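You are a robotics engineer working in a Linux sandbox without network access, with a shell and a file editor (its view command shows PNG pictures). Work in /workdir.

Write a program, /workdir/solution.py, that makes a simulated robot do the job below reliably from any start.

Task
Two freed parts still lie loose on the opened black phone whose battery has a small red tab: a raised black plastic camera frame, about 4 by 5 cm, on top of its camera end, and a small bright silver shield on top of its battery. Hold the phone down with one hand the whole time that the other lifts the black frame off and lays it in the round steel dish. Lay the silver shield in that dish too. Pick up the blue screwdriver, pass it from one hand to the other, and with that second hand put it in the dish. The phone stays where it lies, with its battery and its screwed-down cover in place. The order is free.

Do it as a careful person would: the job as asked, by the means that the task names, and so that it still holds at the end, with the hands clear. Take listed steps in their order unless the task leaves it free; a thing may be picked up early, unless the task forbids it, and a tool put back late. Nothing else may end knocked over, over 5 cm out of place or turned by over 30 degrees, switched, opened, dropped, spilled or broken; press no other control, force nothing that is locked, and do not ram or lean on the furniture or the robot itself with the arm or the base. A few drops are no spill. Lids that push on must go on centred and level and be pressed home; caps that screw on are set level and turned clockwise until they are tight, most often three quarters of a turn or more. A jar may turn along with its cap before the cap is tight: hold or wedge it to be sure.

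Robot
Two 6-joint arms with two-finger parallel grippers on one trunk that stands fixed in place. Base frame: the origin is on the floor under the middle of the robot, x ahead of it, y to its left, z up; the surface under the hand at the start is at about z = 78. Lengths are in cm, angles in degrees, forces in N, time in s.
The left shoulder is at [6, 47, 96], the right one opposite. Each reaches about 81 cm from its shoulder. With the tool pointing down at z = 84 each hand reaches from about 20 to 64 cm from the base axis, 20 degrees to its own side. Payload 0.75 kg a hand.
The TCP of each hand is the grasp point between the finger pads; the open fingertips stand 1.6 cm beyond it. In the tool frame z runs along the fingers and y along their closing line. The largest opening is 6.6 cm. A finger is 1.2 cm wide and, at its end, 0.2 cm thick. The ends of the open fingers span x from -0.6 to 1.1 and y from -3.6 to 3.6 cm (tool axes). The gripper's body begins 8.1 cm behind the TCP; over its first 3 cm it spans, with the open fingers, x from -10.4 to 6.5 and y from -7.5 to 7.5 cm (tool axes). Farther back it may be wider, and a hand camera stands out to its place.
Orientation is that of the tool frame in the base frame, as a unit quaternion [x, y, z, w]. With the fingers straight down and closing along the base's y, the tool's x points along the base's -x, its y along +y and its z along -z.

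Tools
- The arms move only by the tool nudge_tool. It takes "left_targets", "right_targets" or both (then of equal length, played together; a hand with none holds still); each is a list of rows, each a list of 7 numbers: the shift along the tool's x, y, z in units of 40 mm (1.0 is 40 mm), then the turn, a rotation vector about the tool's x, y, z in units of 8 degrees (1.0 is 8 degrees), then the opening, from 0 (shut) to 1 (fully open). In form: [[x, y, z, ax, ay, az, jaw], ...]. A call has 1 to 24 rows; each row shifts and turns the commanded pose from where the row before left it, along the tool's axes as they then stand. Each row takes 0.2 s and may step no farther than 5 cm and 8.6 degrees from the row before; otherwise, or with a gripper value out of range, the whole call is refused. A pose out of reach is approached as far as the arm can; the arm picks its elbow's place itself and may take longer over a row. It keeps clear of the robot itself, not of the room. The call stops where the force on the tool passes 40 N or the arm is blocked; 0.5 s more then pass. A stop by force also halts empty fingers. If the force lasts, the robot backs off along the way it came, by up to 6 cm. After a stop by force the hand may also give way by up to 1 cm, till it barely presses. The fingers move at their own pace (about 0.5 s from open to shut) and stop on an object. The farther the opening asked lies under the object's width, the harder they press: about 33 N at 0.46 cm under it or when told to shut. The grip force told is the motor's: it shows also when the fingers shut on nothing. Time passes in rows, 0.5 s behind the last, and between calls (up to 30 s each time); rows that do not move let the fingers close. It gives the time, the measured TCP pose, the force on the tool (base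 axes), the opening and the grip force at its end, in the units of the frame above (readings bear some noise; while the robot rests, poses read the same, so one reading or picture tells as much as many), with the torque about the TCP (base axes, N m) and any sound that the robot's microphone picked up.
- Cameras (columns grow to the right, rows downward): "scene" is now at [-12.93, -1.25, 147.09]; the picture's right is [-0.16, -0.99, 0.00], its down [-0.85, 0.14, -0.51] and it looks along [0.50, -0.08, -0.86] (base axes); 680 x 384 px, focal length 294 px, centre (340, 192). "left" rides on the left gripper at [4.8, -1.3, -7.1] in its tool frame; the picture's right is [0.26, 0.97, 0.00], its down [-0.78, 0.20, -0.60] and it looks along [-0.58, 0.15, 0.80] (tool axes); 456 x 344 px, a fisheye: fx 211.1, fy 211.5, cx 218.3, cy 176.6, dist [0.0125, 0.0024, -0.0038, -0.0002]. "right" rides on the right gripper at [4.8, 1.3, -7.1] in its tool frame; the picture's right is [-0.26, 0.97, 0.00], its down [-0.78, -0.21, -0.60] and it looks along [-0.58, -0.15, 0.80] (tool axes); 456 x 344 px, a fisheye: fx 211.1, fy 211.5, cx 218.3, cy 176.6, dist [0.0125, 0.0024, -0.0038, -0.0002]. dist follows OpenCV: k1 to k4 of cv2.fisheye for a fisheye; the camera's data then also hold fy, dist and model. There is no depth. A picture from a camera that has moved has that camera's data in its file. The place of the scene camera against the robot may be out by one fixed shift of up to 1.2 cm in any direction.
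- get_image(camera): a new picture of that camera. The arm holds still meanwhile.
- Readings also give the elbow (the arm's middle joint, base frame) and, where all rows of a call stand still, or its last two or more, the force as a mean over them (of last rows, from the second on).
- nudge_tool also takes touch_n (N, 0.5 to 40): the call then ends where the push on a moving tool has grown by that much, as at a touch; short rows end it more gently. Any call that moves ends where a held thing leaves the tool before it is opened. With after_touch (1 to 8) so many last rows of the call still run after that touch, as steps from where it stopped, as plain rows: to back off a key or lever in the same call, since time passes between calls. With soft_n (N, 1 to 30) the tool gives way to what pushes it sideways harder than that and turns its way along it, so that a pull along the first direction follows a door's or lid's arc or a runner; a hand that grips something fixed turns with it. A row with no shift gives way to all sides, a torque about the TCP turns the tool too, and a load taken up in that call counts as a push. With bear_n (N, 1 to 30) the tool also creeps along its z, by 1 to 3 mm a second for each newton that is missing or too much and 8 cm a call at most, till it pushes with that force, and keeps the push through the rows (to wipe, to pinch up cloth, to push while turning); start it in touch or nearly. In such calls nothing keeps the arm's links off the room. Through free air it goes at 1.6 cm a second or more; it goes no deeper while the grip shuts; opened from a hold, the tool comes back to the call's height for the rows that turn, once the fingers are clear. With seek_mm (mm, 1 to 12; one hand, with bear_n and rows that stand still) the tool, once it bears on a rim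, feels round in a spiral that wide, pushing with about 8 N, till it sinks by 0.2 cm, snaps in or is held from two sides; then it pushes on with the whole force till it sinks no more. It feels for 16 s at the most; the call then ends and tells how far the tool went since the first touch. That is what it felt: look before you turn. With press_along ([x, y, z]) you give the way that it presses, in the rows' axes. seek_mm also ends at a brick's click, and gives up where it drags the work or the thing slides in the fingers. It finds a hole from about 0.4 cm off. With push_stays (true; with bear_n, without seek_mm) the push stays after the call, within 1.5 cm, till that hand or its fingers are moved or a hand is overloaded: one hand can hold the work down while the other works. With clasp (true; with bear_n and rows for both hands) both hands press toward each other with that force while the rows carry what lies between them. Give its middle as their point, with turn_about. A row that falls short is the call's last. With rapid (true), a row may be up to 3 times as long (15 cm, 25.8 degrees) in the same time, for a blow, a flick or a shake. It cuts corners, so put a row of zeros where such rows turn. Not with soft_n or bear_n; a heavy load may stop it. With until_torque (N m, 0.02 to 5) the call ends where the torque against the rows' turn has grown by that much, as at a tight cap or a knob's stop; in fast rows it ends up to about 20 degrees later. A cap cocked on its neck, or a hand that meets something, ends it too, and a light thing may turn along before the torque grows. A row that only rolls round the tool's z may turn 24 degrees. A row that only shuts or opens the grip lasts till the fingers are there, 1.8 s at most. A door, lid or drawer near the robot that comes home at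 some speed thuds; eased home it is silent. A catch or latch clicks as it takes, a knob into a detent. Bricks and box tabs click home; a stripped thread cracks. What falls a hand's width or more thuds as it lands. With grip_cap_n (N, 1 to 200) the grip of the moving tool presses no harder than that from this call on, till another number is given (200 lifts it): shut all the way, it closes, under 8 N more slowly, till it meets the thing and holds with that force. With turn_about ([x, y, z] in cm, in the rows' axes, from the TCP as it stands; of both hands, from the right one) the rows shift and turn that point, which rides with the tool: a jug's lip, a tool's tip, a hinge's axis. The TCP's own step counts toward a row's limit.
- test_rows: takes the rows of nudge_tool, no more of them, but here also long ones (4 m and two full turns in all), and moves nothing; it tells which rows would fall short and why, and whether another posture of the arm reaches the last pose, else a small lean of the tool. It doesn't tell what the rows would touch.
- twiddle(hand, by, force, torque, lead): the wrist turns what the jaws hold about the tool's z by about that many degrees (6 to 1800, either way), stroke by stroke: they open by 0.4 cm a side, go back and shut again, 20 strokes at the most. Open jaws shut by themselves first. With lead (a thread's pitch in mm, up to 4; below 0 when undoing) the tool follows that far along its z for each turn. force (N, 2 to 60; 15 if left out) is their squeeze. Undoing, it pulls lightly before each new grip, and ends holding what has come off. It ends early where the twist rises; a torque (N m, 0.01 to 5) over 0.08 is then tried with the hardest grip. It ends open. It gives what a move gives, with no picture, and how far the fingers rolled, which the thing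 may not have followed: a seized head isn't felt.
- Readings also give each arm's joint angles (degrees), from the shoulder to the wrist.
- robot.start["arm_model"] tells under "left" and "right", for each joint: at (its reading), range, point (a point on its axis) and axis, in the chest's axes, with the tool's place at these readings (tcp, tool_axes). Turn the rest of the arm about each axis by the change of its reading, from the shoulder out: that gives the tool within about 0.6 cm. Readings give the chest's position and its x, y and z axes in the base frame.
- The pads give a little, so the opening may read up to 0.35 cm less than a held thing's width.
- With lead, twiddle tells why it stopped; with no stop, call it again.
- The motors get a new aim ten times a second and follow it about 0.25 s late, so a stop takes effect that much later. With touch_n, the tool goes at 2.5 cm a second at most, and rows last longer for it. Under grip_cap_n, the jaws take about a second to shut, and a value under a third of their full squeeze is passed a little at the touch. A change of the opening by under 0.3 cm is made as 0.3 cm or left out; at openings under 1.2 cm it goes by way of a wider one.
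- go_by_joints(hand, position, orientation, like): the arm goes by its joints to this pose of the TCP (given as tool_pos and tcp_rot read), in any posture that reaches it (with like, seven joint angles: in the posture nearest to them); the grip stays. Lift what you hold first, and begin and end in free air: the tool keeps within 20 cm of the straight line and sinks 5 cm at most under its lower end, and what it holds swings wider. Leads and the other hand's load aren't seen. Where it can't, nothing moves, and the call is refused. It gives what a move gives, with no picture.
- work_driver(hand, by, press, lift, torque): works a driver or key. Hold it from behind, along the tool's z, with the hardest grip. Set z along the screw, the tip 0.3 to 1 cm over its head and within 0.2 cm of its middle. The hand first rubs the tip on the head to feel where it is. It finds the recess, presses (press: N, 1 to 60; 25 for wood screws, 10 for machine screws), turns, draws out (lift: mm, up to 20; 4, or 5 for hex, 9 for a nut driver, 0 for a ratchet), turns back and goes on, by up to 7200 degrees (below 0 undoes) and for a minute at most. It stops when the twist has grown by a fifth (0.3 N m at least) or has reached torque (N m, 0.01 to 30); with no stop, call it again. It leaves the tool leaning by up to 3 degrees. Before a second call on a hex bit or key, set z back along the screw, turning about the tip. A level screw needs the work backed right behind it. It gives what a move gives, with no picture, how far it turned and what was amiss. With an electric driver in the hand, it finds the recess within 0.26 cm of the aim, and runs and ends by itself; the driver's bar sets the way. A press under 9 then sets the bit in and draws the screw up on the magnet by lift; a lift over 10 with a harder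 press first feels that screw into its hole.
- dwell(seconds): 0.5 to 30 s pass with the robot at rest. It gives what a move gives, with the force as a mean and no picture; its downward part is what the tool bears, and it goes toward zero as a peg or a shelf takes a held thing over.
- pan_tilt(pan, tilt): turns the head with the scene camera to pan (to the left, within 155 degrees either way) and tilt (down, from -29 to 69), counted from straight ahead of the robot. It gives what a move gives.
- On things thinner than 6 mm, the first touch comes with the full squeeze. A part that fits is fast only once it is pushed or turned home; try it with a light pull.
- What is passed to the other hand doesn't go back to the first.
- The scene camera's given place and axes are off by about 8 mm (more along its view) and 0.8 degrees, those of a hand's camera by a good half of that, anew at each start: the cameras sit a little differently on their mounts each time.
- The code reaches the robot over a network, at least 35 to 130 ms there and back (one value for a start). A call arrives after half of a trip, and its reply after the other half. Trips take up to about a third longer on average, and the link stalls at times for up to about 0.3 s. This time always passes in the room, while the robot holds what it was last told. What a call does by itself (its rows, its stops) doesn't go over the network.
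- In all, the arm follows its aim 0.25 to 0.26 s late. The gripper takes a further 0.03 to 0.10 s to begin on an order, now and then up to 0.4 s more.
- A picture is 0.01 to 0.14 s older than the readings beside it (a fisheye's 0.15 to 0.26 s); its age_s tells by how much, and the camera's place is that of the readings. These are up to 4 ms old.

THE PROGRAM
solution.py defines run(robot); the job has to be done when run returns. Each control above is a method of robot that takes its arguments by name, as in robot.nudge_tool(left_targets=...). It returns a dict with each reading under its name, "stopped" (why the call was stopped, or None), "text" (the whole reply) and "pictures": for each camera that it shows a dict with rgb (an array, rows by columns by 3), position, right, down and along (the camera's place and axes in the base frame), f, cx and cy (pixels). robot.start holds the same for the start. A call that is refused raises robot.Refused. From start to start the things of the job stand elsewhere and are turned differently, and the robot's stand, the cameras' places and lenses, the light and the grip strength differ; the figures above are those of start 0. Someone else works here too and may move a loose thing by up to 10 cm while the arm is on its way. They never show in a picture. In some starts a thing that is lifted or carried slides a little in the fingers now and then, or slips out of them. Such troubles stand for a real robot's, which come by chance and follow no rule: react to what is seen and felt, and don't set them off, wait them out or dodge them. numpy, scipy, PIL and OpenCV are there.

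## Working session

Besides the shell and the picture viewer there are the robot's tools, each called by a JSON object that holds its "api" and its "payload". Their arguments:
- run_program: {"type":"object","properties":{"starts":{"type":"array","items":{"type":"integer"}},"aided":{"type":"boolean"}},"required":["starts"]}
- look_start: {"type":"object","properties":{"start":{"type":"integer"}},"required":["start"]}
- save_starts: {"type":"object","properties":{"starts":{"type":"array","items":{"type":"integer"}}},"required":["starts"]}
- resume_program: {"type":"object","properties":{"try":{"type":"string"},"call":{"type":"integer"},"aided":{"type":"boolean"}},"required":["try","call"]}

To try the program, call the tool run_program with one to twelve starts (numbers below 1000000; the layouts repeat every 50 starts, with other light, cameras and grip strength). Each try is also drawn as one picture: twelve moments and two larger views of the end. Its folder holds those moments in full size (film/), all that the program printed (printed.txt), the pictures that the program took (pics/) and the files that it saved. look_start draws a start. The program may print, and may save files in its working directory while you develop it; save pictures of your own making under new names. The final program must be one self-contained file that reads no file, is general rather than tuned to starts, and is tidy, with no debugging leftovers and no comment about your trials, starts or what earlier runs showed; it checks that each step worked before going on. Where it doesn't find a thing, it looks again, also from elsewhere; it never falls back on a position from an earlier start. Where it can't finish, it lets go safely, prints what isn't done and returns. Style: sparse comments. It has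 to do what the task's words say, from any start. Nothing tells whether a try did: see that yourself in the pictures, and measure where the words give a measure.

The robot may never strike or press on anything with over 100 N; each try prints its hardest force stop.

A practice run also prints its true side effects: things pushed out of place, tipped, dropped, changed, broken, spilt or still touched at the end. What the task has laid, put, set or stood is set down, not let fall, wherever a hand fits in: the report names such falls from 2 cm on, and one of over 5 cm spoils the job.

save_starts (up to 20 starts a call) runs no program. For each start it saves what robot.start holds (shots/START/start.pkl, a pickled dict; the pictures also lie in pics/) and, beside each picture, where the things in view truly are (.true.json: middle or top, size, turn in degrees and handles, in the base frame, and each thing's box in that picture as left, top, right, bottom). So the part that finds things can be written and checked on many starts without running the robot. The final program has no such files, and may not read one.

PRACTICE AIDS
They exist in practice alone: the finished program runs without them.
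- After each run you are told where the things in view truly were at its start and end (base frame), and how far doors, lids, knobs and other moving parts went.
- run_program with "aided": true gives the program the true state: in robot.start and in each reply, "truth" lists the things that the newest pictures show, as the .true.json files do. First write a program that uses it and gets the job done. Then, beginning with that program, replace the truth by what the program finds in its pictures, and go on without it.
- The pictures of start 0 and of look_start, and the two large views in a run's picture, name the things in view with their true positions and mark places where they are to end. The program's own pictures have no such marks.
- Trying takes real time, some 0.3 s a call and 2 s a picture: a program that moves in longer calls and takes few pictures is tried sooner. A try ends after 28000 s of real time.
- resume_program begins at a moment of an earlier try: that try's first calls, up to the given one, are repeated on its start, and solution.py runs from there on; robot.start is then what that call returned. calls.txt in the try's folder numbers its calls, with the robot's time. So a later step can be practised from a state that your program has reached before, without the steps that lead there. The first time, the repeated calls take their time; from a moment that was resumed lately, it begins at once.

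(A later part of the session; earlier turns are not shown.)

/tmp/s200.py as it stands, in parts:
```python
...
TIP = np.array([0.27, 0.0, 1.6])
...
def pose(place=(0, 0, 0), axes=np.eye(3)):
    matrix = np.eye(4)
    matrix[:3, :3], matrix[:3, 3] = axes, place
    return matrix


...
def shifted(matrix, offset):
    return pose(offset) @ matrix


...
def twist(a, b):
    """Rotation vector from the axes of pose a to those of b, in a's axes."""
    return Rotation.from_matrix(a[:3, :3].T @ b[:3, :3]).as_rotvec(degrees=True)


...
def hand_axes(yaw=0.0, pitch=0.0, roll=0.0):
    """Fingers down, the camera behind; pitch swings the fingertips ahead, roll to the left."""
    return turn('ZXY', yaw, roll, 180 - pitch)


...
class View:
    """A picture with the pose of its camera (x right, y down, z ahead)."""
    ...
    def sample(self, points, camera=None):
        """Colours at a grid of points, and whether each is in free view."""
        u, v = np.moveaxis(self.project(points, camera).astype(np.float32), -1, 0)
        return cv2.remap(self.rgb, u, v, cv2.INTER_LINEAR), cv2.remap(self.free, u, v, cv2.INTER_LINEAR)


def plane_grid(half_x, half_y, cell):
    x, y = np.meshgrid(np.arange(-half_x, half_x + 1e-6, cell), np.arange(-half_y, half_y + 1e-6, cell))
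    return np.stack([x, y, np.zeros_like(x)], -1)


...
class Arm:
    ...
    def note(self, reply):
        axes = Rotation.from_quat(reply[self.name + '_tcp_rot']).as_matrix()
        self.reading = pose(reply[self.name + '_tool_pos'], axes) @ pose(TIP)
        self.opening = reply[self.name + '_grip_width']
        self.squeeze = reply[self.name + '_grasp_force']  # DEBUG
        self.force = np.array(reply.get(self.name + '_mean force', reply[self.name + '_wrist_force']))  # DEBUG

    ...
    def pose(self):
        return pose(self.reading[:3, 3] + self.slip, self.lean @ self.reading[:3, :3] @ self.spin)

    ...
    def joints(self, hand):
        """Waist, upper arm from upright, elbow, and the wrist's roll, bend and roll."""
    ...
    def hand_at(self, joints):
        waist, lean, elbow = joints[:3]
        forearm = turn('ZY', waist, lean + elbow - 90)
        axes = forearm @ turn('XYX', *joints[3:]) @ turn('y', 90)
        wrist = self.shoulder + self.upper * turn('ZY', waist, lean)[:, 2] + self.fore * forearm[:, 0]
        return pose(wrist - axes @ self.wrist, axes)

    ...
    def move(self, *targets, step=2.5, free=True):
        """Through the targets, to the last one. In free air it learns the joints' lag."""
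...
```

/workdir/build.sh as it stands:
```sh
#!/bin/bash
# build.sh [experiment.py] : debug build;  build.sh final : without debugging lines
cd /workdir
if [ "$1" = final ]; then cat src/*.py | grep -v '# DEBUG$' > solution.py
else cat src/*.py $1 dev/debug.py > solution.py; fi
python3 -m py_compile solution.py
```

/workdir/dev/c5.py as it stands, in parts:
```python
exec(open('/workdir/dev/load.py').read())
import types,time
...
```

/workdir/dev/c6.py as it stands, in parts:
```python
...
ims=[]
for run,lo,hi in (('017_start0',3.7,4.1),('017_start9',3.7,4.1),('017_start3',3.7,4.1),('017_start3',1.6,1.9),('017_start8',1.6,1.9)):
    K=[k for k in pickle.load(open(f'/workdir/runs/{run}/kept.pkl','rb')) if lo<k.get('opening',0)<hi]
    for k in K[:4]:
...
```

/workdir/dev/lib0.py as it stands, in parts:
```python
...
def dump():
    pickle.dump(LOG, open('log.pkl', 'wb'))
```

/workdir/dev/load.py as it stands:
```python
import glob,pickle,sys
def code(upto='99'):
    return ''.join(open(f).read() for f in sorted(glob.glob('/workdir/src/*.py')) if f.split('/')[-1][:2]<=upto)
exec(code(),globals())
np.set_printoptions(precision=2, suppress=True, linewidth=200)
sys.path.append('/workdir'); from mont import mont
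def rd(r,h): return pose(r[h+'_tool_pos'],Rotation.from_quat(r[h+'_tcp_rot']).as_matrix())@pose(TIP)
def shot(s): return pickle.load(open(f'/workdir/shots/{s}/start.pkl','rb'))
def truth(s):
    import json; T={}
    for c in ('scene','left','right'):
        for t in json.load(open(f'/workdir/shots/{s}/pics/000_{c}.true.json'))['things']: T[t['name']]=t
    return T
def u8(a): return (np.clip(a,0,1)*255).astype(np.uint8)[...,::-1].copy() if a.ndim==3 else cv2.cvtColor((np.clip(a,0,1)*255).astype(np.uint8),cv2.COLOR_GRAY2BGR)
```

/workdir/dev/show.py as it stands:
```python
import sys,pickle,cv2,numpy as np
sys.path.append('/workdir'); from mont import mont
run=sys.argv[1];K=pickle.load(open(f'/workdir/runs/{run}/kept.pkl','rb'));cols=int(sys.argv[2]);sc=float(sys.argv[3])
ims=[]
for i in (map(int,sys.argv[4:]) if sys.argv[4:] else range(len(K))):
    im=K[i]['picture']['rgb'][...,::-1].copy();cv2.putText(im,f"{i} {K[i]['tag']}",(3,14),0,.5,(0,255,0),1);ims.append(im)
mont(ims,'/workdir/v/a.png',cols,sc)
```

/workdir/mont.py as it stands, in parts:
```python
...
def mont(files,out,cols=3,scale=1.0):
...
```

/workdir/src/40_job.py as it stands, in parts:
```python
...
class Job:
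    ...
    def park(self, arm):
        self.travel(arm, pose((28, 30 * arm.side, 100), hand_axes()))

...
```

{"api": "run_program", "payload": {"starts": [7,8,1,2,6,10,11,12], "aided": true}}

```text
start 7: the program ran to its end; ended at 120 s after 71 calls; force stops 0; side effects: phone is still touched; camera bezel is still touched; picture: runs/020_start7/film.png
truly, at the start (base frame, cm): opened phone middle [36.0, 10.0, 78.4], turned -90.0 degrees; camera frame middle [40.9, 9.5, 78.9], turned -90.0 degrees; steel parts dish middle [54.5, -0.5, 80.1], turned 165.0 degrees; shield can middle [34.5, 10.0, 78.8], turned -90.0 degrees; blue screwdriver middle [36.3, -1.3, 78.5], turned -39.0 degrees; phone battery middle [35.1, 10.0, 78.5], turned -90.0 degrees; board cover middle [41.1, 10.0, 78.6], turned -90.0 degrees; small plastic cup middle [70.5, -11.0, 80.0], turned -90.0 degrees
truly, at the end (base frame, cm): opened phone middle [36.5, 9.8, 78.4], turned -97.0 degrees; camera frame middle [41.1, 9.5, 81.4], turned -92.0 degrees; steel parts dish middle [54.5, -0.5, 80.1], turned 165.0 degrees; shield can middle [35.1, 9.9, 78.8], turned -97.0 degrees; blue screwdriver middle [36.3, -1.3, 78.5], turned -39.0 degrees; board cover middle [41.6, 9.3, 78.6], turned -97.0 degrees; phone battery middle [35.7, 10.0, 78.5], turned -97.0 degrees; phone power button middle [37.3, 6.0, 78.4], slid to -0.0 (shut 0.0, open 0.1); usb plug middle [71.1, 20.0, 79.1], turned -90.0 degrees; customer's board middle [75.0, 6.0, 78.1], turned -90.0 degrees; charger switch middle [74.8, 20.0, 82.0], turned to -9.0 degrees (shut -9.0, open 9.0); small plastic cup middle [70.5, -11.0, 80.0], turned -90.0 degrees; customer's battery middle [75.0, -3.5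, 78.2], turned -84.0 degrees; bench charger middle [77.1, 20.0, 79.8], turned -90.0 degrees
truly, parts that move: phone power button slides from 0 (shut) to 1 (open) mm: -0 at the start, -0 to -0 on the way, -0 at the end; charger switch turns from -9 (shut) to 9 (open) degrees: -9 at the start, -9 to -9 on the way, -9 at the end
bear [29.23  9.17 78.78] [29.26  9.22 78.79] [ -3.99 -10.64   8.97] ["right joints allow a turn about the tool's z of: [50.0, -190.0]"]
8 [(1.0, 3.88, 78.78, 9.03), (1.0, 3.88, 78.79, 9.12), (1.0, 3.88, 78.79, 9.02)] 80.76791220302952 [29.43  9.67 78.78] [0.3  1.61 9.06]

start 8: the program ran to its end; ended at 121 s after 72 calls; force stops 0; side effects: phone is still touched; camera bezel is still touched; picture: runs/020_start8/film.png
truly, at the start (base frame, cm): opened phone middle [36.0, 10.0, 78.4], turned -90.0 degrees; camera frame middle [40.9, 9.5, 78.9], turned -90.0 degrees; steel parts dish middle [57.4, 8.7, 80.1], turned -92.0 degrees; shield can middle [34.5, 10.0, 78.8], turned -90.0 degrees; blue screwdriver middle [43.5, -12.4, 78.5], turned -55.0 degrees; phone battery middle [35.1, 10.0, 78.5], turned -90.0 degrees; board cover middle [41.1, 10.0, 78.6], turned -90.0 degrees; small plastic cup middle [70.5, -11.0, 80.0], turned -90.0 degrees
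truly, at the end (base frame, cm): opened phone middle [36.3, 9.8, 78.4], turned -95.0 degrees; camera frame middle [41.1, 9.5, 81.1], turned -91.0 degrees; steel parts dish middle [57.4, 8.7, 80.1], turned -92.0 degrees; shield can middle [34.8, 9.8, 78.8], turned -96.0 degrees; blue screwdriver middle [43.5, -12.4, 78.5], turned -55.0 degrees; board cover middle [41.4, 9.3, 78.6], turned -95.0 degrees; phone battery middle [35.4, 9.9, 78.5], turned -95.0 degrees; phone power button middle [37.2, 6.0, 78.4], slid to -0.0 (shut 0.0, open 0.1); usb plug middle [71.1, 20.0, 79.1], turned -90.0 degrees; customer's board middle [75.0, 6.0, 78.1], turned -90.0 degrees; charger switch middle [74.8, 20.0, 82.0], turned to -9.0 degrees (shut -9.0, open 9.0); small plastic cup middle [70.5, -11.0, 80.0], turned -90.0 degrees; customer's battery middle [75.0, -3.5, 78.2], turned -84.0 degrees; bench charger middle [77.1, 20.0, 79.8], turned -90.0 degrees
truly, parts that move: phone power button slides from 0 (shut) to 1 (open) mm: -0 at the start, -0 to -0 on the way, -0 at the end; charger switch turns from -9 (shut) to 9 (open) degrees: -9 at the start, -9 to -9 on the way, -9 at the end
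bear [29.72  7.98 79.34] [29.84  8.22 79.  ] [-3.28 -9.94  8.31] ["right joints allow a turn about the tool's z of: [30.0, -180.0]"]
8 [(1.0, 3.9, 78.99, 8.8), (1.0, 3.9, 78.97, 8.85), (1.0, 3.9, 78.97, 8.93)] 80.65893719937566 [30.01  8.61 78.96] [ 0.05 -0.47  8.59]

start 1: the program ran to its end; ended at 72 s after 45 calls; force stops 0; side effects: phone is still touched; camera frame was let fall 4 cm into its place; picture: runs/020_start1/film.png
truly, at the start (base frame, cm): opened phone middle [41.0, 5.0, 78.4], turned -90.0 degrees; camera frame middle [45.9, 4.5, 78.9], turned -90.0 degrees; steel parts dish middle [62.0, 6.2, 80.1], turned -87.0 degrees; shield can middle [39.5, 5.0, 78.8], turned -90.0 degrees; blue screwdriver middle [52.6, -10.6, 78.5], turned -8.0 degrees; phone battery middle [40.1, 5.0, 78.5], turned -90.0 degrees; board cover middle [46.1, 5.0, 78.6], turned -90.0 degrees; usb plug middle [76.1, 15.0, 79.1], turned -90.0 degrees
truly, at the end (base frame, cm): opened phone middle [41.5, 5.1, 78.4], turned -93.0 degrees; camera frame middle [46.1, 4.6, 78.9], turned -91.0 degrees; steel parts dish middle [62.0, 6.2, 80.1], turned -87.0 degrees; shield can middle [40.1, 5.2, 78.8], turned -93.0 degrees; blue screwdriver middle [52.6, -10.6, 78.5], turned -8.0 degrees; phone battery middle [40.6, 5.2, 78.5], turned -93.0 degrees; phone power button middle [42.5, 1.3, 78.4], slid to -0.0 (shut 0.0, open 0.1); board cover middle [46.6, 4.8, 78.6], turned -93.0 degrees; customer's board middle [80.0, 1.0, 78.1], turned -90.0 degrees; charger switch middle [79.8, 15.0, 82.0], turned to -9.0 degrees (shut -9.0, open 9.0); small plastic cup middle [75.5, -16.0, 80.0], turned -90.0 degrees; customer's battery middle [80.0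, -8.5, 78.2], turned -84.0 degrees; bench charger middle [82.1, 15.0, 79.8], turned -90.0 degrees
truly, parts that move: top bench drawer unit drawer slides from 0 (shut) to 273 (open) mm: 0 at the start, 0 to 0 on the way, 0 at the end; charger switch turns from -9 (shut) to 9 (open) degrees: -9 at the start, -9 to -9 on the way, -9 at the end; phone power button slides from 0 (shut) to 1 (open) mm: -0 at the start, -0 to -0 on the way, -0 at the end
bear [34.67  4.14 79.04] [34.67  4.19 79.04] [ -3.55 -12.74   9.65] ["right joints allow a turn about the tool's z of: [110.0, -80.0]"]
3 [(1.0, 3.89, 79.04, 9.56), (1.0, 3.89, 79.04, 9.53), (0.0, 0.0, 79.04, 10.5)] 86.7205453668225 [34.77  4.4  79.04] [-0.1  -0.13  9.67]

start 2: the program crashed; ended at 7 s after 4 calls; force stops 0; side effects: none; picture: runs/020_start2/film.png
truly, at the start (base frame, cm): opened phone middle [36.0, 0.0, 78.4], turned -90.0 degrees; camera frame middle [40.9, -0.5, 78.9], turned -90.0 degrees; steel parts dish middle [57.2, -5.3, 80.1], turned -56.0 degrees; shield can middle [34.5, 0.0, 78.8], turned -90.0 degrees; blue screwdriver middle [30.7, -21.1, 78.5], turned 146.0 degrees; phone battery middle [35.1, 0.0, 78.5], turned -90.0 degrees; board cover middle [41.1, 0.0, 78.6], turned -90.0 degrees; small plastic cup middle [70.5, -21.0, 80.0], turned -90.0 degrees
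truly, at the end (base frame, cm): opened phone middle [36.0, 0.0, 78.4], turned -90.0 degrees; camera frame middle [40.9, -0.5, 78.9], turned -90.0 degrees; steel parts dish middle [57.2, -5.3, 80.1], turned -56.0 degrees; shield can middle [34.5, 0.0, 78.8], turned -90.0 degrees; blue screwdriver middle [30.7, -21.1, 78.5], turned 146.0 degrees; phone battery middle [35.1, 0.0, 78.5], turned -90.0 degrees; board cover middle [41.1, 0.0, 78.6], turned -90.0 degrees
Traceback (most recent call last):
  File "solution.py", line 835, in run
    _run(SPY)
    ~~~~^^^^^
  File "solution.py", line 785, in run
    job.hold_phone(holder, [raised(grasp, h) for h in (0, 3, 6)])
    ~~~~~~~~~~~~~~^^^^^^^^^^^^^^^^^^^^^^^^^^^^^^^^^^^^^^^^^^^^^^^
  File "solution.py", line 706, in hold_phone
    raise Trouble('no room to hold the phone')
<run_path>.Trouble: no room to hold the phone

start 6: the program ran to its end; ended at 122 s after 70 calls; force stops 0; side effects: phone is still touched; camera bezel is still touched; picture: runs/020_start6/film.png
truly, at the start (base frame, cm): opened phone middle [41.0, 10.0, 78.4], turned -90.0 degrees; camera frame middle [45.9, 9.5, 78.9], turned -90.0 degrees; steel parts dish middle [60.0, 4.7, 80.1], turned 101.0 degrees; shield can middle [39.5, 10.0, 78.8], turned -90.0 degrees; blue screwdriver middle [43.1, -8.5, 78.5], turned -52.0 degrees; phone battery middle [40.1, 10.0, 78.5], turned -90.0 degrees; board cover middle [46.1, 10.0, 78.6], turned -90.0 degrees
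truly, at the end (base frame, cm): opened phone middle [41.2, 9.9, 78.4], turned -93.0 degrees; camera frame middle [46.0, 9.5, 80.9], turned -91.0 degrees; steel parts dish middle [60.0, 4.7, 80.1], turned 101.0 degrees; shield can middle [39.7, 9.9, 78.8], turned -93.0 degrees; blue screwdriver middle [43.1, -8.5, 78.5], turned -52.0 degrees; board cover middle [46.3, 9.6, 78.6], turned -93.0 degrees; phone power button middle [42.2, 6.1, 78.4], slid to -0.0 (shut 0.0, open 0.1); phone battery middle [40.3, 9.9, 78.5], turned -93.0 degrees; usb plug middle [76.1, 20.0, 79.1], turned -90.0 degrees; customer's board middle [80.0, 6.0, 78.1], turned -90.0 degrees; charger switch middle [79.8, 20.0, 82.0], turned to -9.0 degrees (shut -9.0, open 9.0); small plastic cup middle [75.5, -11.0, 80.0], turned -90.0 degrees; customer's battery middle [80.0, -3.5, 78.2], turned -84.0 degrees; bench charger middle [82.1, 20.0, 79.8], turned -90.0 degrees
truly, parts that move: phone power button slides from 0 (shut) to 1 (open) mm: -0 at the start, -0 to -0 on the way, -0 at the end; charger switch turns from -9 (shut) to 9 (open) degrees: -9 at the start, -9 to -9 on the way, -9 at the end
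bear [34.69  8.48 79.04] [34.69  8.57 79.06] [-3.41 -9.39  8.95] ["right joints allow a turn about the tool's z of: [30.0, -160.0]"]
8 [(1.0, 3.89, 79.04, 9.27), (1.0, 3.89, 79.06, 9.09), (1.0, 3.89, 79.06, 9.13)] 80.6516502670036 [34.76  8.92 79.05] [-0.02  1.04 10.03]

start 10: the program ran to its end; ended at 137 s after 70 calls; force stops 0; side effects: phone is still touched; picture: runs/020_start10/film.png
truly, at the start (base frame, cm): opened phone middle [36.0, 0.0, 78.4], turned -90.0 degrees; camera frame middle [40.9, -0.5, 78.9], turned -90.0 degrees; steel parts dish middle [58.8, -6.3, 80.1], turned -162.0 degrees; shield can middle [34.5, 0.0, 78.8], turned -90.0 degrees; blue screwdriver middle [27.9, -21.7, 78.5], turned 58.0 degrees; phone battery middle [35.1, 0.0, 78.5], turned -90.0 degrees; board cover middle [41.1, 0.0, 78.6], turned -90.0 degrees; small plastic cup middle [70.5, -21.0, 80.0], turned -90.0 degrees; usb plug middle [71.1, 10.0, 79.1], turned -90.0 degrees
truly, at the end (base frame, cm): opened phone middle [36.4, -0.4, 78.4], turned -89.0 degrees; camera frame middle [41.1, -0.4, 78.9], turned -87.0 degrees; steel parts dish middle [58.8, -6.3, 80.1], turned -162.0 degrees; shield can middle [34.9, -0.5, 78.8], turned -89.0 degrees; blue screwdriver middle [27.9, -21.7, 78.5], turned 58.0 degrees; board cover middle [41.5, -0.3, 78.6], turned -89.0 degrees; phone power button middle [37.7, -4.1, 78.4], slid to -0.0 (shut 0.0, open 0.1); phone battery middle [35.5, -0.5, 78.5], turned -89.0 degrees; customer's board middle [75.0, -4.0, 78.1], turned -90.0 degrees; small plastic cup middle [70.5, -21.0, 80.0], turned -90.0 degrees; customer's battery middle [75.0, -13.5, 78.2], turned -84.0 degrees; bench charger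 middle [77.1, 10.0, 79.8], turned -90.0 degrees
truly, parts that move: charger switch turns from -9 (shut) to 9 (open) degrees: -9 at the start, -9 to -9 on the way, -9 at the end; phone power button slides from 0 (shut) to 1 (open) mm: -0 at the start, -0 to -0 on the way, -0 at the end
bear [31.47  3.8  79.14] [31.48  3.78 79.13] [-3.71  8.52  9.44] ["left joints allow a turn about the tool's z of: [150.0, -30.0]"]
8 [(1.0, 0.0, 79.14, 8.91), (1.0, 0.0, 79.12, 9.54), (1.0, 0.0, 79.12, 9.44)] 80.79817152071806 [31.72  3.43 79.12] [ 0.5  -0.15  9.5 ]

start 11: the program crashed; ended at 8 s after 4 calls; force stops 0; side effects: none; picture: runs/020_start11/film.png
truly, at the start (base frame, cm): opened phone middle [36.0, 0.0, 78.4], turned -90.0 degrees; camera frame middle [40.9, -0.5, 78.9], turned -90.0 degrees; steel parts dish middle [57.5, -7.2, 80.1], turned -87.0 degrees; shield can middle [34.5, 0.0, 78.8], turned -90.0 degrees; blue screwdriver middle [37.3, -10.3, 78.5], turned -85.0 degrees; phone battery middle [35.1, 0.0, 78.5], turned -90.0 degrees; board cover middle [41.1, 0.0, 78.6], turned -90.0 degrees; small plastic cup middle [70.5, -21.0, 80.0], turned -90.0 degrees
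truly, at the end (base frame, cm): opened phone middle [36.0, 0.0, 78.4], turned -90.0 degrees; camera frame middle [40.9, -0.5, 78.9], turned -90.0 degrees; steel parts dish middle [57.5, -7.2, 80.1], turned -87.0 degrees; shield can middle [34.5, 0.0, 78.8], turned -90.0 degrees; blue screwdriver middle [37.3, -10.3, 78.5], turned -85.0 degrees; phone battery middle [35.1, 0.0, 78.5], turned -90.0 degrees; board cover middle [41.1, 0.0, 78.6], turned -90.0 degrees
Traceback (most recent call last):
  File "solution.py", line 835, in run
    _run(SPY)
    ~~~~^^^^^
  File "solution.py", line 785, in run
    job.hold_phone(holder, [raised(grasp, h) for h in (0, 3, 6)])
    ~~~~~~~~~~~~~~^^^^^^^^^^^^^^^^^^^^^^^^^^^^^^^^^^^^^^^^^^^^^^^
  File "solution.py", line 706, in hold_phone
    raise Trouble('no room to hold the phone')
<run_path>.Trouble: no room to hold the phone

start 12: the program ran to its end; ended at 117 s after 70 calls; force stops 0; side effects: phone is still touched; camera bezel is still touched; picture: runs/020_start12/film.png
truly, at the start (base frame, cm): opened phone middle [36.0, 0.0, 78.4], turned -90.0 degrees; camera frame middle [40.9, -0.5, 78.9], turned -90.0 degrees; steel parts dish middle [58.6, -5.8, 80.1], turned -116.0 degrees; shield can middle [34.5, 0.0, 78.8], turned -90.0 degrees; blue screwdriver middle [43.3, -16.5, 78.5], turned 168.0 degrees; phone battery middle [35.1, 0.0, 78.5], turned -90.0 degrees; board cover middle [41.1, 0.0, 78.6], turned -90.0 degrees; usb plug middle [71.1, 10.0, 79.1], turned -90.0 degrees; charger switch middle [74.8, 10.0, 82.0], turned to -9.0 degrees (shut -9.0, open 9.0)
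truly, at the end (base frame, cm): opened phone middle [36.3, -0.2, 78.4], turned -87.0 degrees; camera frame middle [41.1, -0.4, 81.2], turned -88.0 degrees; steel parts dish middle [58.6, -5.8, 80.1], turned -116.0 degrees; shield can middle [34.8, -0.4, 78.8], turned -87.0 degrees; blue screwdriver middle [43.3, -16.5, 78.5], turned 168.0 degrees; board cover middle [41.4, 0.1, 78.6], turned -87.0 degrees; phone power button middle [37.7, -3.9, 78.4], slid to -0.0 (shut 0.0, open 0.1); phone battery middle [35.4, -0.3, 78.5], turned -87.0 degrees; customer's board middle [75.0, -4.0, 78.1], turned -90.0 degrees; small plastic cup middle [70.5, -21.0, 80.0], turned -90.0 degrees; customer's battery middle [75.0, -13.5, 78.2], turned -84.0 degrees; bench charger middle [77.1, 10.0, 79.8], turned -90.0 degrees
truly, parts that move: charger switch turns from -9 (shut) to 9 (open) degrees: -9 at the start, -9 to -9 on the way, -9 at the end; phone power button slides from 0 (shut) to 1 (open) mm: -0 at the start, -0 to -0 on the way, -0 at the end
bear [29.24  1.47 79.03] [29.26  1.42 79.03] [-2.1   6.66  9.81] ["left joints allow a turn about the tool's z of: [60.0, -30.0]"]
8 [(1.0, 3.9, 79.04, 9.38), (1.0, 3.89, 79.05, 9.17), (1.0, 3.89, 79.05, 9.31)] 81.14683652929678 [29.33  1.03 79.05] [ 0.28 -0.62  9.59]
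```

```bash
cd /workdir && cut -c1-200 runs/020_start10/log.txt | head -50; rm -f v/a.png && python3 dev/show.py 020_start10 4 0.85 1 2 3 4 5 6 7
```

```text
  1 move left to [ 28.  30. 100.] off [-0.19  0.15  0.25] 0.4 F [ 8.94 -7.79  2.45] w 6.61 strain 0
  2 move right to [ 28. -30. 100.] off [-0.16  0.04  0.12] 0.4 F [8.3  7.33 4.48] w 6.61 strain 0
  4 pic 0 scene
  4 survey [38.5  -0.25 78.7 ] -1.0 0.8397150635719299 [62.   -6.75 82.3 ] 0.8822730183601379
  4 room -3.768030373995359 1.499139621337651
  4 hold left [ 0.63 -0.12 -0.77] [-0.74 -0.4  -0.54] [ -72.94   47.8    86.22   58.8    40.7  -137.91]
  5 move left to [32.23  1.76 84.96] off [-0.03 -0.03  0.02] 0.4 F [-0.62  1.68  4.37] w 6.61 strain 0
  7 pic 1 left
  7 phone quality 0.94
  7 fix left shift [ 0.   -0.    0.59] [4.7  1.14 1.63] at [-5.36 -0.3   6.85] tilt [-30.85 -22.33] phone [37.56  1.94]
  8 move left to [31.29  3.95 80.96] off [0.22 0.21 0.08] 0.6 F [ 0.81 -0.86  4.21] w 6.61 strain 0
 10 pic 2 left
 10 phone quality 0.92
 10 fix left shift [ 0.    0.   -0.13] [ 0.12  0.19 -0.12] at [-6.1   2.06  2.18] tilt [-31.04 -19.37] phone [37.57  2.01]
 11 jaw left 0 0.0 19.0
 12 move left to [31.3   4.02 80.46] off [-0.01  0.03 -0.03] 0.5 F [-3.62 11.93  4.82] w 0.0 strain 0
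 13 move left to [31.3   4.02 78.16] off [ 0.14 -0.22  0.96] 0.8 F [-6.19 14.74 14.03] w 0.0 strain 0
 14 move left to [31.44  3.8  80.12] off [-0.04  0.03 -0.67] 0.3 F [ 2.17 -6.57 -8.72] w 0.0 strain 0
 15 move left to [31.4   3.83 78.85] off [ 0.07 -0.03  0.29] 0.5 F [-2.68  7.32  6.33] w 0.0 strain 0
 17 move right to [42.49  1.41 84.86] off [ 0.11 -0.13 -0.31] 0.9 F [ -5.88 -10.39   2.24] w 6.61 strain 0.59
 19 pic 3 right
 19 phone quality 0.96
 19 fix right shift [ 1.31  1.2  -0.07] [0.5  4.73 5.27] at [6.33 0.58 5.76] tilt [-15.16   0.31] phone [37.57  2.01]
 20 move right to [42.49  1.41 81.36] off [-0.02 -0.05 -1.21] 0.7 F [11.75 20.82 -4.7 ] w 5.21 strain 0.11
 22 pic 4 right
 22 phone quality 0.95
 22 fix right shift [ 0.05 -0.2  -0.03] [ 0.46 -0.81  0.99] at [ 4.96 -0.77  1.45] tilt [-19.83  -0.56] phone [37.57  2.01]
 23 move right to [42.49  1.41 80.16] off [ 0.22 -0.27  0.01] 0.6 F [ 4.82  9.44 -4.32] w 5.21 strain 0.12
 24 move right to [42.49  1.41 80.16] off [0.12 0.3  0.33] 1.0 F [-0.98 -1.9  -5.22] w 5.21 strain 0.12
 25 move right to [42.49  1.41 80.16] off [0.07 0.34 0.31] 0.7 F [ 8.36 14.56 -3.31] w 5.21 strain 0.12
 27 pic 5 right
 27 phone quality 0.95
 27 fix right shift [0.02 0.05 0.01] [ 0.24  0.05 -0.12] at [ 5.01 -0.13  1.78] tilt [-19.81   0.34] phone [37.57  2.01]
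 28 move right to [42.49  1.41 79.96] off [0.17 0.05 0.21] 0.3 F [ 9.86 18.67 -3.03] w 5.21 strain 0.1
 29 move right to [42.49  1.41 79.96] off [-0.06  0.04 -0.13] 0.2 F [10.67 18.45 -3.79] w 5.21 strain 0.1
 30 move right to [42.49  1.41 79.96] off [ 0.03 -0.26 -0.12] 0.4 F [-0.17 -1.22 -6.69] w 5.21 strain 0.1
 31 move right to [42.49  1.41 78.61] off [0.26 0.44 1.07] 1.5 F [-0.07 -0.32  4.74] w 5.21 strain 0.09
 33 pic 6 right
 34 jaw right 0 0.0 26.3
 35 move right to [42.49  1.41 80.86] off [-0.03 -0.04 -0.26] 0.3 F [10.09 17.24 -6.84] w 0.0 strain 0.11
 37 pic 7 right
 38 move right to [42.49  1.41 87.86] off [-0.08 -0.26 -0.44] 0.7 F [-0.18 -0.58 -7.66] w 0.0 strain 0.25
 39 move right to [42.49  1.41 80.36] off [0.3  0.18 0.95] 0.9 F [1.57 3.72 4.72] w 0.0 strain 0.1
 40 move right to [42.49  1.41 87.86] off [-0.19  0.08 -0.39] 0.5 F [ 0.79 -0.54 -7.76] w 0.0 strain 0.25
 41 move right to [42.49  1.41 80.36] off [0.03 0.08 0.26] 0.4 F [1.54 3.7  4.87] w 0.0 strain 0.1
 42 move right to [42.49  1.41 78.61] off [0.08 0.06 0.24] 0.5 F [1.42 2.81 6.59] w 0.0 strain 0.09
 43 jaw right 5.0 2.76 0.2
 44 jaw right 0 0.0 25.7
 45 move right to [42.49  1.41 80.86] off [-0.08 -0.06 -0.19] 0.2 F [-0.08 -1.07 -7.7 ] w 0.0 strain 0.11
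 46 move right to [42.49  1.41 87.86] off [-0.1   0.01 -0.12] 0.2 F [-0.71 -0.34 -8.13] w 0.0 strain 0.25
```

View /workdir/v/a.png

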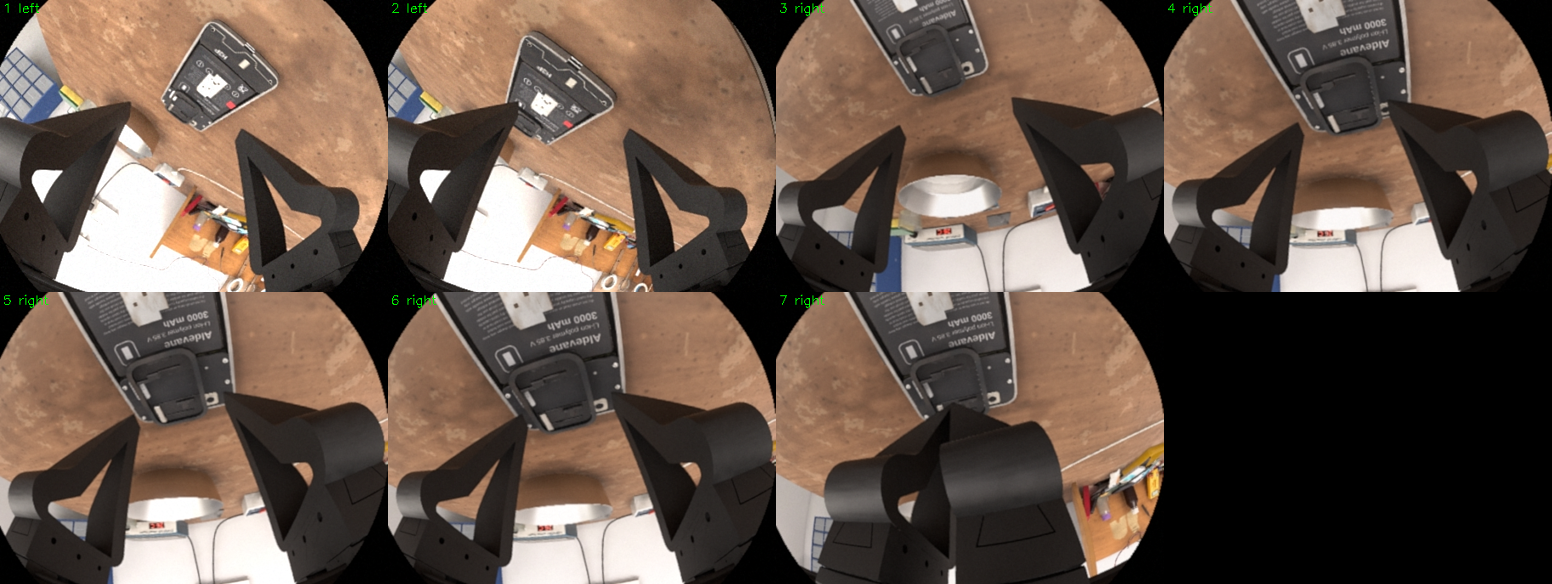

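```bash
cd /workdir && cat > dev/e10.py <<'EOF'
def run(robot):
    job = Job(robot)
    L, R = job.arms
    for a in job.arms: job.park(a)
    D = []
    def rec(a, tag):
        r = robot.last; n = a.name
        D.append(dict(tag=tag, arm=n, t=r['time'], q=a.joints(a.reading), c=a.joints(a.command), reading=a.reading, F=a.force, T=r.get(n + '_mean torque', r[n + '_wrist_torque']), lag=a.lag.copy(), qq=r[n + '_joint angles'],
                      J=np.array([np.r_[(a.hand_at(a.joints(a.reading) + e * .01) @ pose(-TIP) - a.hand_at(a.joints(a.reading)) @ pose(-TIP))[:3, 3] / 100 / np.radians(.01), a.reading[:3, :3] @ twist(a.hand_at(a.joints(a.reading)), a.hand_at(a.joints(a.reading) + e * .01)) / .01] for e in np.eye(6)])))
    for a, y, pitch in ((L, 10, 0), (R, -8, 20)):
        P = pose((41, y, 86), hand_axes(0, pitch))
        for d in ((0, 0, 6), (0, 0, 2), (0, 0, 1), (0, 0, 3), (0, 0, 4), (0, 0, 8), (0, 0, 4), (0, 0, 2), (0, 2, 2), (0, -2, 2), (2, 0, 2), (-2, 0, 2), (0, 0, 4)):
            a.move(shifted(P, d), step=1); rec(a, str(d))
        for i in range(3):
            a.note(robot.dwell(seconds=5)); rec(a, 'wait')
        job.park(a)
    pickle.dump(D, open('D.pkl', 'wb'))
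    print(robot.last['text'])
EOF
./build.sh dev/e10.py
```

```text
(no output)
```

{"api": "run_program", "payload": {"starts": [10,0], "aided": true}}

```text
start 10: the program ran to its end; ended at 98 s after 38 calls; force stops 0; side effects: none; picture: runs/021_start10/film.png
truly, at the start (base frame, cm): opened phone middle [36.0, 0.0, 78.4], turned -90.0 degrees; camera frame middle [40.9, -0.5, 78.9], turned -90.0 degrees; steel parts dish middle [58.8, -6.3, 80.1], turned -162.0 degrees; shield can middle [34.5, 0.0, 78.8], turned -90.0 degrees; blue screwdriver middle [27.9, -21.7, 78.5], turned 58.0 degrees; phone battery middle [35.1, 0.0, 78.5], turned -90.0 degrees; board cover middle [41.1, 0.0, 78.6], turned -90.0 degrees; small plastic cup middle [70.5, -21.0, 80.0], turned -90.0 degrees; usb plug middle [71.1, 10.0, 79.1], turned -90.0 degrees
truly, at the end (base frame, cm): opened phone middle [36.0, 0.0, 78.4], turned -90.0 degrees; camera frame middle [40.9, -0.5, 78.9], turned -90.0 degrees; steel parts dish middle [58.8, -6.3, 80.1], turned -162.0 degrees; shield can middle [34.5, 0.0, 78.8], turned -90.0 degrees; blue screwdriver middle [27.9, -21.7, 78.5], turned 58.0 degrees; phone battery middle [35.1, 0.0, 78.5], turned -90.0 degrees; board cover middle [41.1, 0.0, 78.6], turned -90.0 degrees
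truly, parts that move: charger switch turns from -9 (shut) to 9 (open) degrees: -9 at the start, -9 to -9 on the way, -9 at the end
time: 97.7
left_tool_pos: [28.13, 30.19, 102.21]
left_tcp_rot: [-0.001, 1.0, -0.009, 0.008]
left_wrist_force: [2.2, -1.4, -0.4]
left_mean force: [1.71, -1.5, -0.68]
left_wrist_torque: [0.01, 0.01, 0.02]
left_grip_width: 6.61
left_grasp_force: 0.1
left_joint angles: [37.0, -15.7, 0.0, 113.9, 0.3, 80.4, 37.0]
left_elbow: [4.11, 48.42, 126.49]
right_tool_pos: [28.09, -30.09, 101.95]
right_tcp_rot: [0.003, 1.0, 0.007, 0.008]
right_wrist_force: [7.9, 8.4, 2.3]
right_mean force: [8.67, 7.49, 1.65]
right_wrist_torque: [0.17, -0.48, -0.03]
right_grip_width: 6.61
right_grasp_force: 0.2
right_joint angles: [37.3, -15.4, 0.0, 114.2, 0.2, 80.1, 37.6]
right_elbow: [4.21, -48.4, 126.52]
right joints allow a turn about the tool's z of: [130.0, -210.0]
chest position: [-0.01, 0.02, 96.01]
chest axes: [[1.0, 0.0, 0.0], [0.0, 1.0, 0.0], [0.0, 0.0, 1.0]]
head pan, tilt: [-6.4, 51.3]

start 0: the program ran to its end; ended at 101 s after 38 calls; force stops 0; side effects: none; picture: runs/021_start0/film.png
truly, at the start (base frame, cm): opened phone middle [36.0, 10.0, 78.4], turned -90.0 degrees; camera frame middle [40.9, 9.5, 78.9], turned -90.0 degrees; steel parts dish middle [53.9, 0.9, 80.1], turned -1.0 degrees; shield can middle [34.5, 10.0, 78.8], turned -90.0 degrees; blue screwdriver middle [36.1, -3.0, 78.5], turned 166.0 degrees; phone battery middle [35.1, 10.0, 78.5], turned -90.0 degrees; board cover middle [41.1, 10.0, 78.6], turned -90.0 degrees
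truly, at the end (base frame, cm): opened phone middle [36.0, 10.0, 78.4], turned -90.0 degrees; camera frame middle [40.9, 9.5, 78.9], turned -90.0 degrees; steel parts dish middle [53.9, 0.9, 80.1], turned -1.0 degrees; shield can middle [34.5, 10.0, 78.8], turned -90.0 degrees; blue screwdriver middle [36.1, -3.0, 78.5], turned 166.0 degrees; phone battery middle [35.1, 10.0, 78.5], turned -90.0 degrees; board cover middle [41.1, 10.0, 78.6], turned -90.0 degrees
truly, parts that move: heater knob turns from 0 (shut) to 120 (open) degrees: 0 at the start, 0 to 0 on the way, 0 at the end
time: 100.7
left_tool_pos: [27.91, 30.26, 101.94]
left_tcp_rot: [-0.002, 1.0, -0.007, 0.005]
left_wrist_force: [1.7, -1.3, 0.2]
left_mean force: [2.15, -1.55, -0.04]
left_wrist_torque: [0.03, -0.04, 0.03]
left_grip_width: 6.6
left_grasp_force: 0.1
left_joint angles: [37.2, -15.7, 0.0, 114.5, 0.3, 80.3, 37.3]
left_elbow: [4.11, 48.4, 126.5]
right_tool_pos: [28.11, -30.13, 101.94]
right_tcp_rot: [-0.001, 1.0, 0.004, 0.006]
right_wrist_force: [9.9, 9.0, 2.3]
right_mean force: [9.49, 9.08, 2.45]
right_wrist_torque: [0.08, -0.29, -0.03]
right_grip_width: 6.6
right_grasp_force: 0.0
right_joint angles: [37.3, -15.2, 0.0, 114.0, 0.0, 80.4, 37.2]
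right_elbow: [4.28, -48.3, 126.49]
right joints allow a turn about the tool's z of: [130.0, -210.0]
chest position: [0.0, -0.01, 96.0]
chest axes: [[1.0, 0.0, 0.0], [0.0, 1.0, 0.0], [0.0, 0.0, 1.0]]
head pan, tilt: [-9.2, 59.4]
```

```bash
cd /workdir && cat > dev/d1.py <<'EOF'
import pickle,numpy as np,sys
np.set_printoptions(precision=2,suppress=True,linewidth=220)
for r in sys.argv[1:]:
  D=pickle.load(open(f'runs/{r}/D.pkl','rb'));prev=None
  for d in D:
    tau=d['J']@np.r_[d['F'],d['T']]
    dq=d['q']-prev['q'] if prev and prev['arm']==d['arm'] else 0*d['q']
    print(d['arm'][0],d['tag'].ljust(11),'dq',dq[:3],'lag',(d['c']-d['q']),'tau',tau[:5],'est',d['lag'][1],d['lag'][2]);prev=d
EOF
python3 dev/d1.py 021_start10; python3 dev/d1.py 021_start0 | head -16
```

```text
l (0, 0, 6)   dq [-0.  0.  0.] lag [-0.18  0.7  -0.71  0.12  0.45 -0.46] tau [0.33 2.25 6.   0.22 3.84] est [0.22 0.48] [-0.32  0.38]
l (0, 0, 2)   dq [-0.12  2.25  3.59] lag [-0.08  0.39  0.77  0.05 -0.61 -0.07] tau [ 0.15 -2.72 -2.34  0.18 -0.4 ] est [0.06 0.41] [0.04 0.58]
l (0, 0, 1)   dq [-0.    0.39  1.37] lag [-0.03  0.37  0.91  0.22 -0.87  0.19] tau [ 0.3  -2.94 -2.6  -0.03 -0.53] est [0.  0.4] [0.19 0.63]
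l (0, 0, 3)   dq [-0.02  0.02 -1.95] lag [-0.01 -1.63 -0.19  0.24  0.05  0.23] tau [0.35 3.73 2.67 0.05 0.25] est [0.  0.4] [0.32 0.56]
l (0, 0, 4)   dq [-0.02 -0.29 -1.24] lag [ 0.01 -1.82  0.12  0.27 -0.13  0.02] tau [ 0.06  3.72  2.   -0.04 -0.3 ] est [-0.75  0.87] [0.52 0.5 ]
l (0, 0, 8)   dq [-0.   -2.7  -4.76] lag [ 0.02 -1.65 -0.33  0.12 -0.01  0.05] tau [ 0.08  3.88  2.47  0.05 -0.08] est [-0.77  0.88] [0.32 0.55]
l (0, 0, 4)   dq [0.02 0.91 5.49] lag [-0.    0.48  0.5  -0.12 -0.43  0.21] tau [ 0.15 -2.95 -2.54  0.15 -0.45] est [-0.57  0.98] [0.13 0.43]
l (0, 0, 2)   dq [0.   1.01 2.09] lag [-0.    0.77  0.26 -0.13  0.07  0.18] tau [ 0.29 -2.8  -2.5   0.24 -0.49] est [-0.38  1.04] [-0.03  0.38]
l (0, 2, 2)   dq [ 1.41 -2.65  5.23] lag [ 0.18 -1.36 -0.02  0.06  0.06  0.31] tau [-0.18 -0.62 -5.62  0.03 -4.03] est [-0.35  1.02] [-0.24  0.33]
l (0, -2, 2)  dq [ -2.77   6.74 -12.04] lag [-0.13  0.18  0.17  0.08 -0.38 -0.05] tau [0.24 2.34 6.09 0.25 4.01] est [-0.61  0.9 ] [0.16 0.1 ]
l (2, 0, 2)   dq [ 3.07 -0.62  1.21] lag [ 0.11 -1.54  0.08  0.33 -0.03  0.16] tau [-0.23 -1.03 -5.95 -0.24 -4.45] est [-0.63  0.91] [0.06 0.06]
l (-2, 0, 2)  dq [-3.23 -5.94 10.02] lag [-0.14 -1.53  0.32  0.28 -0.18 -0.22] tau [ 0.2  -0.85 -5.83  0.01 -3.97] est [-0.62  0.91] [0.17 0.09]
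l (0, 0, 4)   dq [ 1.5   1.7  -6.65] lag [ 0.25  0.4  -0.14  0.17  0.07  0.29] tau [-0.25  1.88  5.83 -0.26  3.79] est [-0.56  0.94] [0.05 0.15]
l wait        dq [ 0.05 -0.   -0.13] lag [ 0.2   0.4  -0.    0.17  0.1   0.24] tau [-0.3   1.66  4.91 -0.25  3.21] est [-0.56  0.94] [0.05 0.15]
l wait        dq [ 0.01  0.14 -0.23] lag [ 0.19  0.26  0.23  0.09 -0.07  0.25] tau [-0.15  0.71  3.04 -0.08  2.12] est [-0.56  0.94] [0.05 0.15]
l wait        dq [ 0.03  0.09 -0.04] lag [ 0.16  0.17  0.26  0.09 -0.02  0.21] tau [-0.07  0.27  2.05 -0.14  1.53] est [-0.56  0.94] [0.05 0.15]
r (0, 0, 6)   dq [0. 0. 0.] lag [ 0.06  0.4  -0.19 -0.1  -0.5   0.36] tau [-1.24  1.1   4.69  0.28  3.44] est [-0.16  0.57] [0.05 0.24]
r (0, 0, 2)   dq [0.03 2.41 3.63] lag [-0.21  0.36  0.63  0.21 -0.7   0.18] tau [ 0.1  -2.77 -2.33 -0.23 -0.31] est [-0.19  0.56] [0.22 0.34]
r (0, 0, 1)   dq [-0.02  0.86  0.79] lag [-0.19  0.21  0.89  0.38 -1.03 -0.2 ] tau [-0.02 -2.68 -2.23 -0.45 -0.28] est [-0.28  0.54] [0.4  0.39]
r (0, 0, 3)   dq [-0.12 -0.55 -1.19] lag [-0.07 -1.87 -0.11  0.12 -0.12 -0.02] tau [ 0.34  3.8   2.24  0.4  -0.19] est [-0.84  0.89] [0.34 0.43]
r (0, 0, 4)   dq [ 0.08 -1.51 -1.2 ] lag [-0.14 -1.91  0.08  0.16 -0.34 -0.  ] tau [ 0.28  3.45  1.54  0.27 -0.27] est [-0.94  0.92] [0.43 0.4 ]
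r (0, 0, 8)   dq [-0.02 -2.16 -4.41] lag [-0.13 -1.97  0.15  0.13 -0.41  0.07] tau [ 0.09  3.83  2.33  0.36 -0.16] est [-1.    0.93] [0.49 0.39]
r (0, 0, 4)   dq [-0.14  1.81  4.4 ] lag [-0.03  0.09  1.06 -0.15 -0.89  0.3 ] tau [ 0.13 -2.57 -2.13 -0.15 -0.26] est [-0.92  0.98] [0.59 0.44]
r (0, 0, 2)   dq [0.07 1.13 2.51] lag [ 0.1   0.43  0.48 -0.07 -0.39 -0.06] tau [-0.28 -2.64 -2.16 -0.35 -0.21] est [-0.73  1.04] [0.3  0.35]
r (0, 2, 2)   dq [ 1.37  3.55 -5.96] lag [ 0.07  0.25 -0.04  0.18 -0.17  0.11] tau [-1.35  1.39  4.99  0.31  3.05] est [-0.76  1.04] [0.3  0.34]
r (0, -2, 2)  dq [-2.68 -6.21 10.44] lag [-0.19 -1.7   0.59 -0.01 -0.63 -0.37] tau [ 1.39  0.15 -4.64 -0.01 -3.07] est [-0.71  1.  ] [0.27 0.33]
r (2, 0, 2)   dq [-0.55  5.05 -8.53] lag [-0.19  0.51 -0.44  0.38  0.17 -0.64] tau [-0.72  1.42  5.03  0.34  2.96] est [-0.6   1.06] [0.07 0.42]
r (-2, 0, 2)  dq [ 3.86 -3.94  6.97] lag [ 0.06 -1.81  0.55  0.31 -0.53 -0.19] tau [ 0.99  0.24 -4.58 -0.43 -3.08] est [-0.68  1.1 ] [0.1  0.43]
r (0, 0, 4)   dq [-2.    0.56 -5.35] lag [-0.16  0.42 -0.23  0.17 -0.05 -0.03] tau [-0.56  1.26  4.92  0.38  2.92] est [-0.68  1.1 ] [0.15 0.41]
r wait        dq [-0.03  0.11 -0.25] lag [-0.13  0.31  0.01  0.15 -0.17  0.05] tau [-0.49  0.93  3.99  0.32  2.44] est [-0.68  1.1 ] [0.15 0.41]
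r wait        dq [-0.02  0.07 -0.08] lag [-0.11  0.24  0.09  0.15 -0.19 -0.05] tau [-0.31  0.26  2.5   0.18  1.66] est [-0.68  1.1 ] [0.15 0.41]
r wait        dq [ 0.    0.09 -0.09] lag [-0.11  0.15  0.18  0.21 -0.29 -0.06] tau [-0.27 -0.03  1.66  0.06  1.18] est [-0.68  1.1 ] [0.15 0.41]
l (0, 0, 6)   dq [-0.  0.  0.] lag [-0.08 -0.1   0.74  0.24 -0.6   0.1 ] tau [0.24 2.54 6.57 0.   4.26] est [-0.25  0.17] [ 0.47 -0.23]
l (0, 0, 2)   dq [-0.22  0.95  4.67] lag [-0.1   0.13  1.31  0.22 -0.83  0.08] tau [ 0.12 -3.03 -2.88 -0.04 -0.75] est [-0.14  0.21] [1.01 0.08]
l (0, 0, 1)   dq [-0.06  0.4   2.49] lag [-0.05  0.46  0.63  0.21 -0.3   0.02] tau [ 0.02 -3.23 -3.11  0.07 -0.82] est [0.07 0.27] [0.76 0.01]
l (0, 0, 3)   dq [-0.02 -0.09 -1.52] lag [-0.03 -0.83 -0.18  0.24  0.05  0.03] tau [-0.05  3.26  4.73 -0.09  2.18] est [0.07 0.27] [0.26 0.28]
l (0, 0, 4)   dq [-0.05  0.02 -2.04] lag [ 0.02 -1.32 -0.05  0.27  0.13  0.09] tau [-0.16  3.51  3.82 -0.09  1.38] est [0.07 0.27] [0.25 0.29]
l (0, 0, 8)   dq [-0.05 -0.69 -5.44] lag [ 0.07 -1.94 -0.09  0.16 -0.08 -0.08] tau [-0.18  4.32  3.2  -0.17  0.37] est [-0.85  0.84] [0.22 0.3 ]
l (0, 0, 4)   dq [-0.1  -0.02  4.43] lag [ 0.17 -2.11  1.5   0.06 -1.02  0.19] tau [ 0.02 -1.48 -6.24 -0.13 -4.42] est [-0.85  0.84] [0.75 0.6 ]
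l (0, 0, 2)   dq [-0.03  0.25  3.81] lag [ 0.2   0.33  0.69  0.04 -0.44  0.25] tau [-0.16 -3.05 -3.01  0.03 -0.83] est [-0.67  0.93] [0.4  0.49]
l (0, 2, 2)   dq [ 1.54 -2.45  4.86] lag [ 0.25 -1.76  0.51  0.05 -0.37  0.19] tau [-0.26 -1.13 -6.26 -0.07 -4.23] est [-0.76  0.97] [0.19 0.44]
l (0, -2, 2)  dq [ -2.3   5.9 -11.3] lag [-0.08  0.34 -0.23  0.04  0.05 -0.17] tau [0.3  2.63 6.7  0.23 4.35] est [-0.69  1.  ] [0.2  0.43]
l (2, 0, 2)   dq [2.9  0.16 0.12] lag [ 0.14  0.15  0.81  0.22 -0.59  0.1 ] tau [-0.13 -1.35 -0.09  0.02  0.37] est [-0.69  1.  ] [0.2  0.43]
l (-2, 0, 2)  dq [-3.07 -5.8  10.3 ] lag [-0.16 -1.97  0.91  0.16 -0.35 -0.17] tau [ 0.22 -1.23 -6.45  0.08 -4.36] est [-0.84  1.07] [0.35 0.5 ]
l (0, 0, 4)   dq [ 1.56  1.31 -6.51] lag [ 0.08  0.43 -0.43  0.17  0.07  0.17] tau [-0.22  2.45  6.65 -0.01  4.22] est [-0.73  1.11] [0.2  0.57]
l wait        dq [ 0.07  0.13 -0.32] lag [ 0.01  0.3  -0.11  0.25 -0.04  0.08] tau [-0.13  1.8   5.21  0.02  3.38] est [-0.73  1.11] [0.2  0.57]
l wait        dq [ 0.    0.09 -0.16] lag [ 0.01  0.21  0.05  0.25 -0.11  0.08] tau [-0.12  0.93  3.34 -0.03  2.3 ] est [-0.73  1.11] [0.2  0.57]
l wait        dq [ 0.01  0.06 -0.05] lag [ 0.    0.15  0.1   0.25 -0.1   0.08] tau [-0.09  0.22  2.12  0.01  1.58] est [-0.73  1.11] [0.2  0.57]
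```

```bash
cd /workdir && cat > dev/f1.py <<'EOF'
exec(open('/workdir/dev/load.py').read())
def K(run): return pickle.load(open(f'/workdir/runs/{run}/kept.pkl','rb'))
import re
ims=[]
for run,idx in (('017_start0',(3,4,13,15,16,20)),('017_start5',None),('011_start0',None),('011_start5',None)):
    ks=K(run)
    if idx is None: idx=[i for i in range(8,len(ks)) if ks[i]['pose'][2,3]>84][:6]
    for i in idx:
        k=ks[i];v=View(k['picture'],k['camera']);c=k['pose'][:3,3].copy();c[2]=78.5;c[0]-=2
        col,seen=v.sample(c+plane_grid(10,10,.07))
        im=u8(col**.7);cv2.putText(im,f"{run[:3]}_{run[-1]} {i}",(3,14),0,.5,(0,255,0),1);ims.append(im)
mont(ims,'/workdir/v/a.png',6,.9)
EOF
rm -f v/a.png; python3 dev/f1.py
```

```text
(no output)
```

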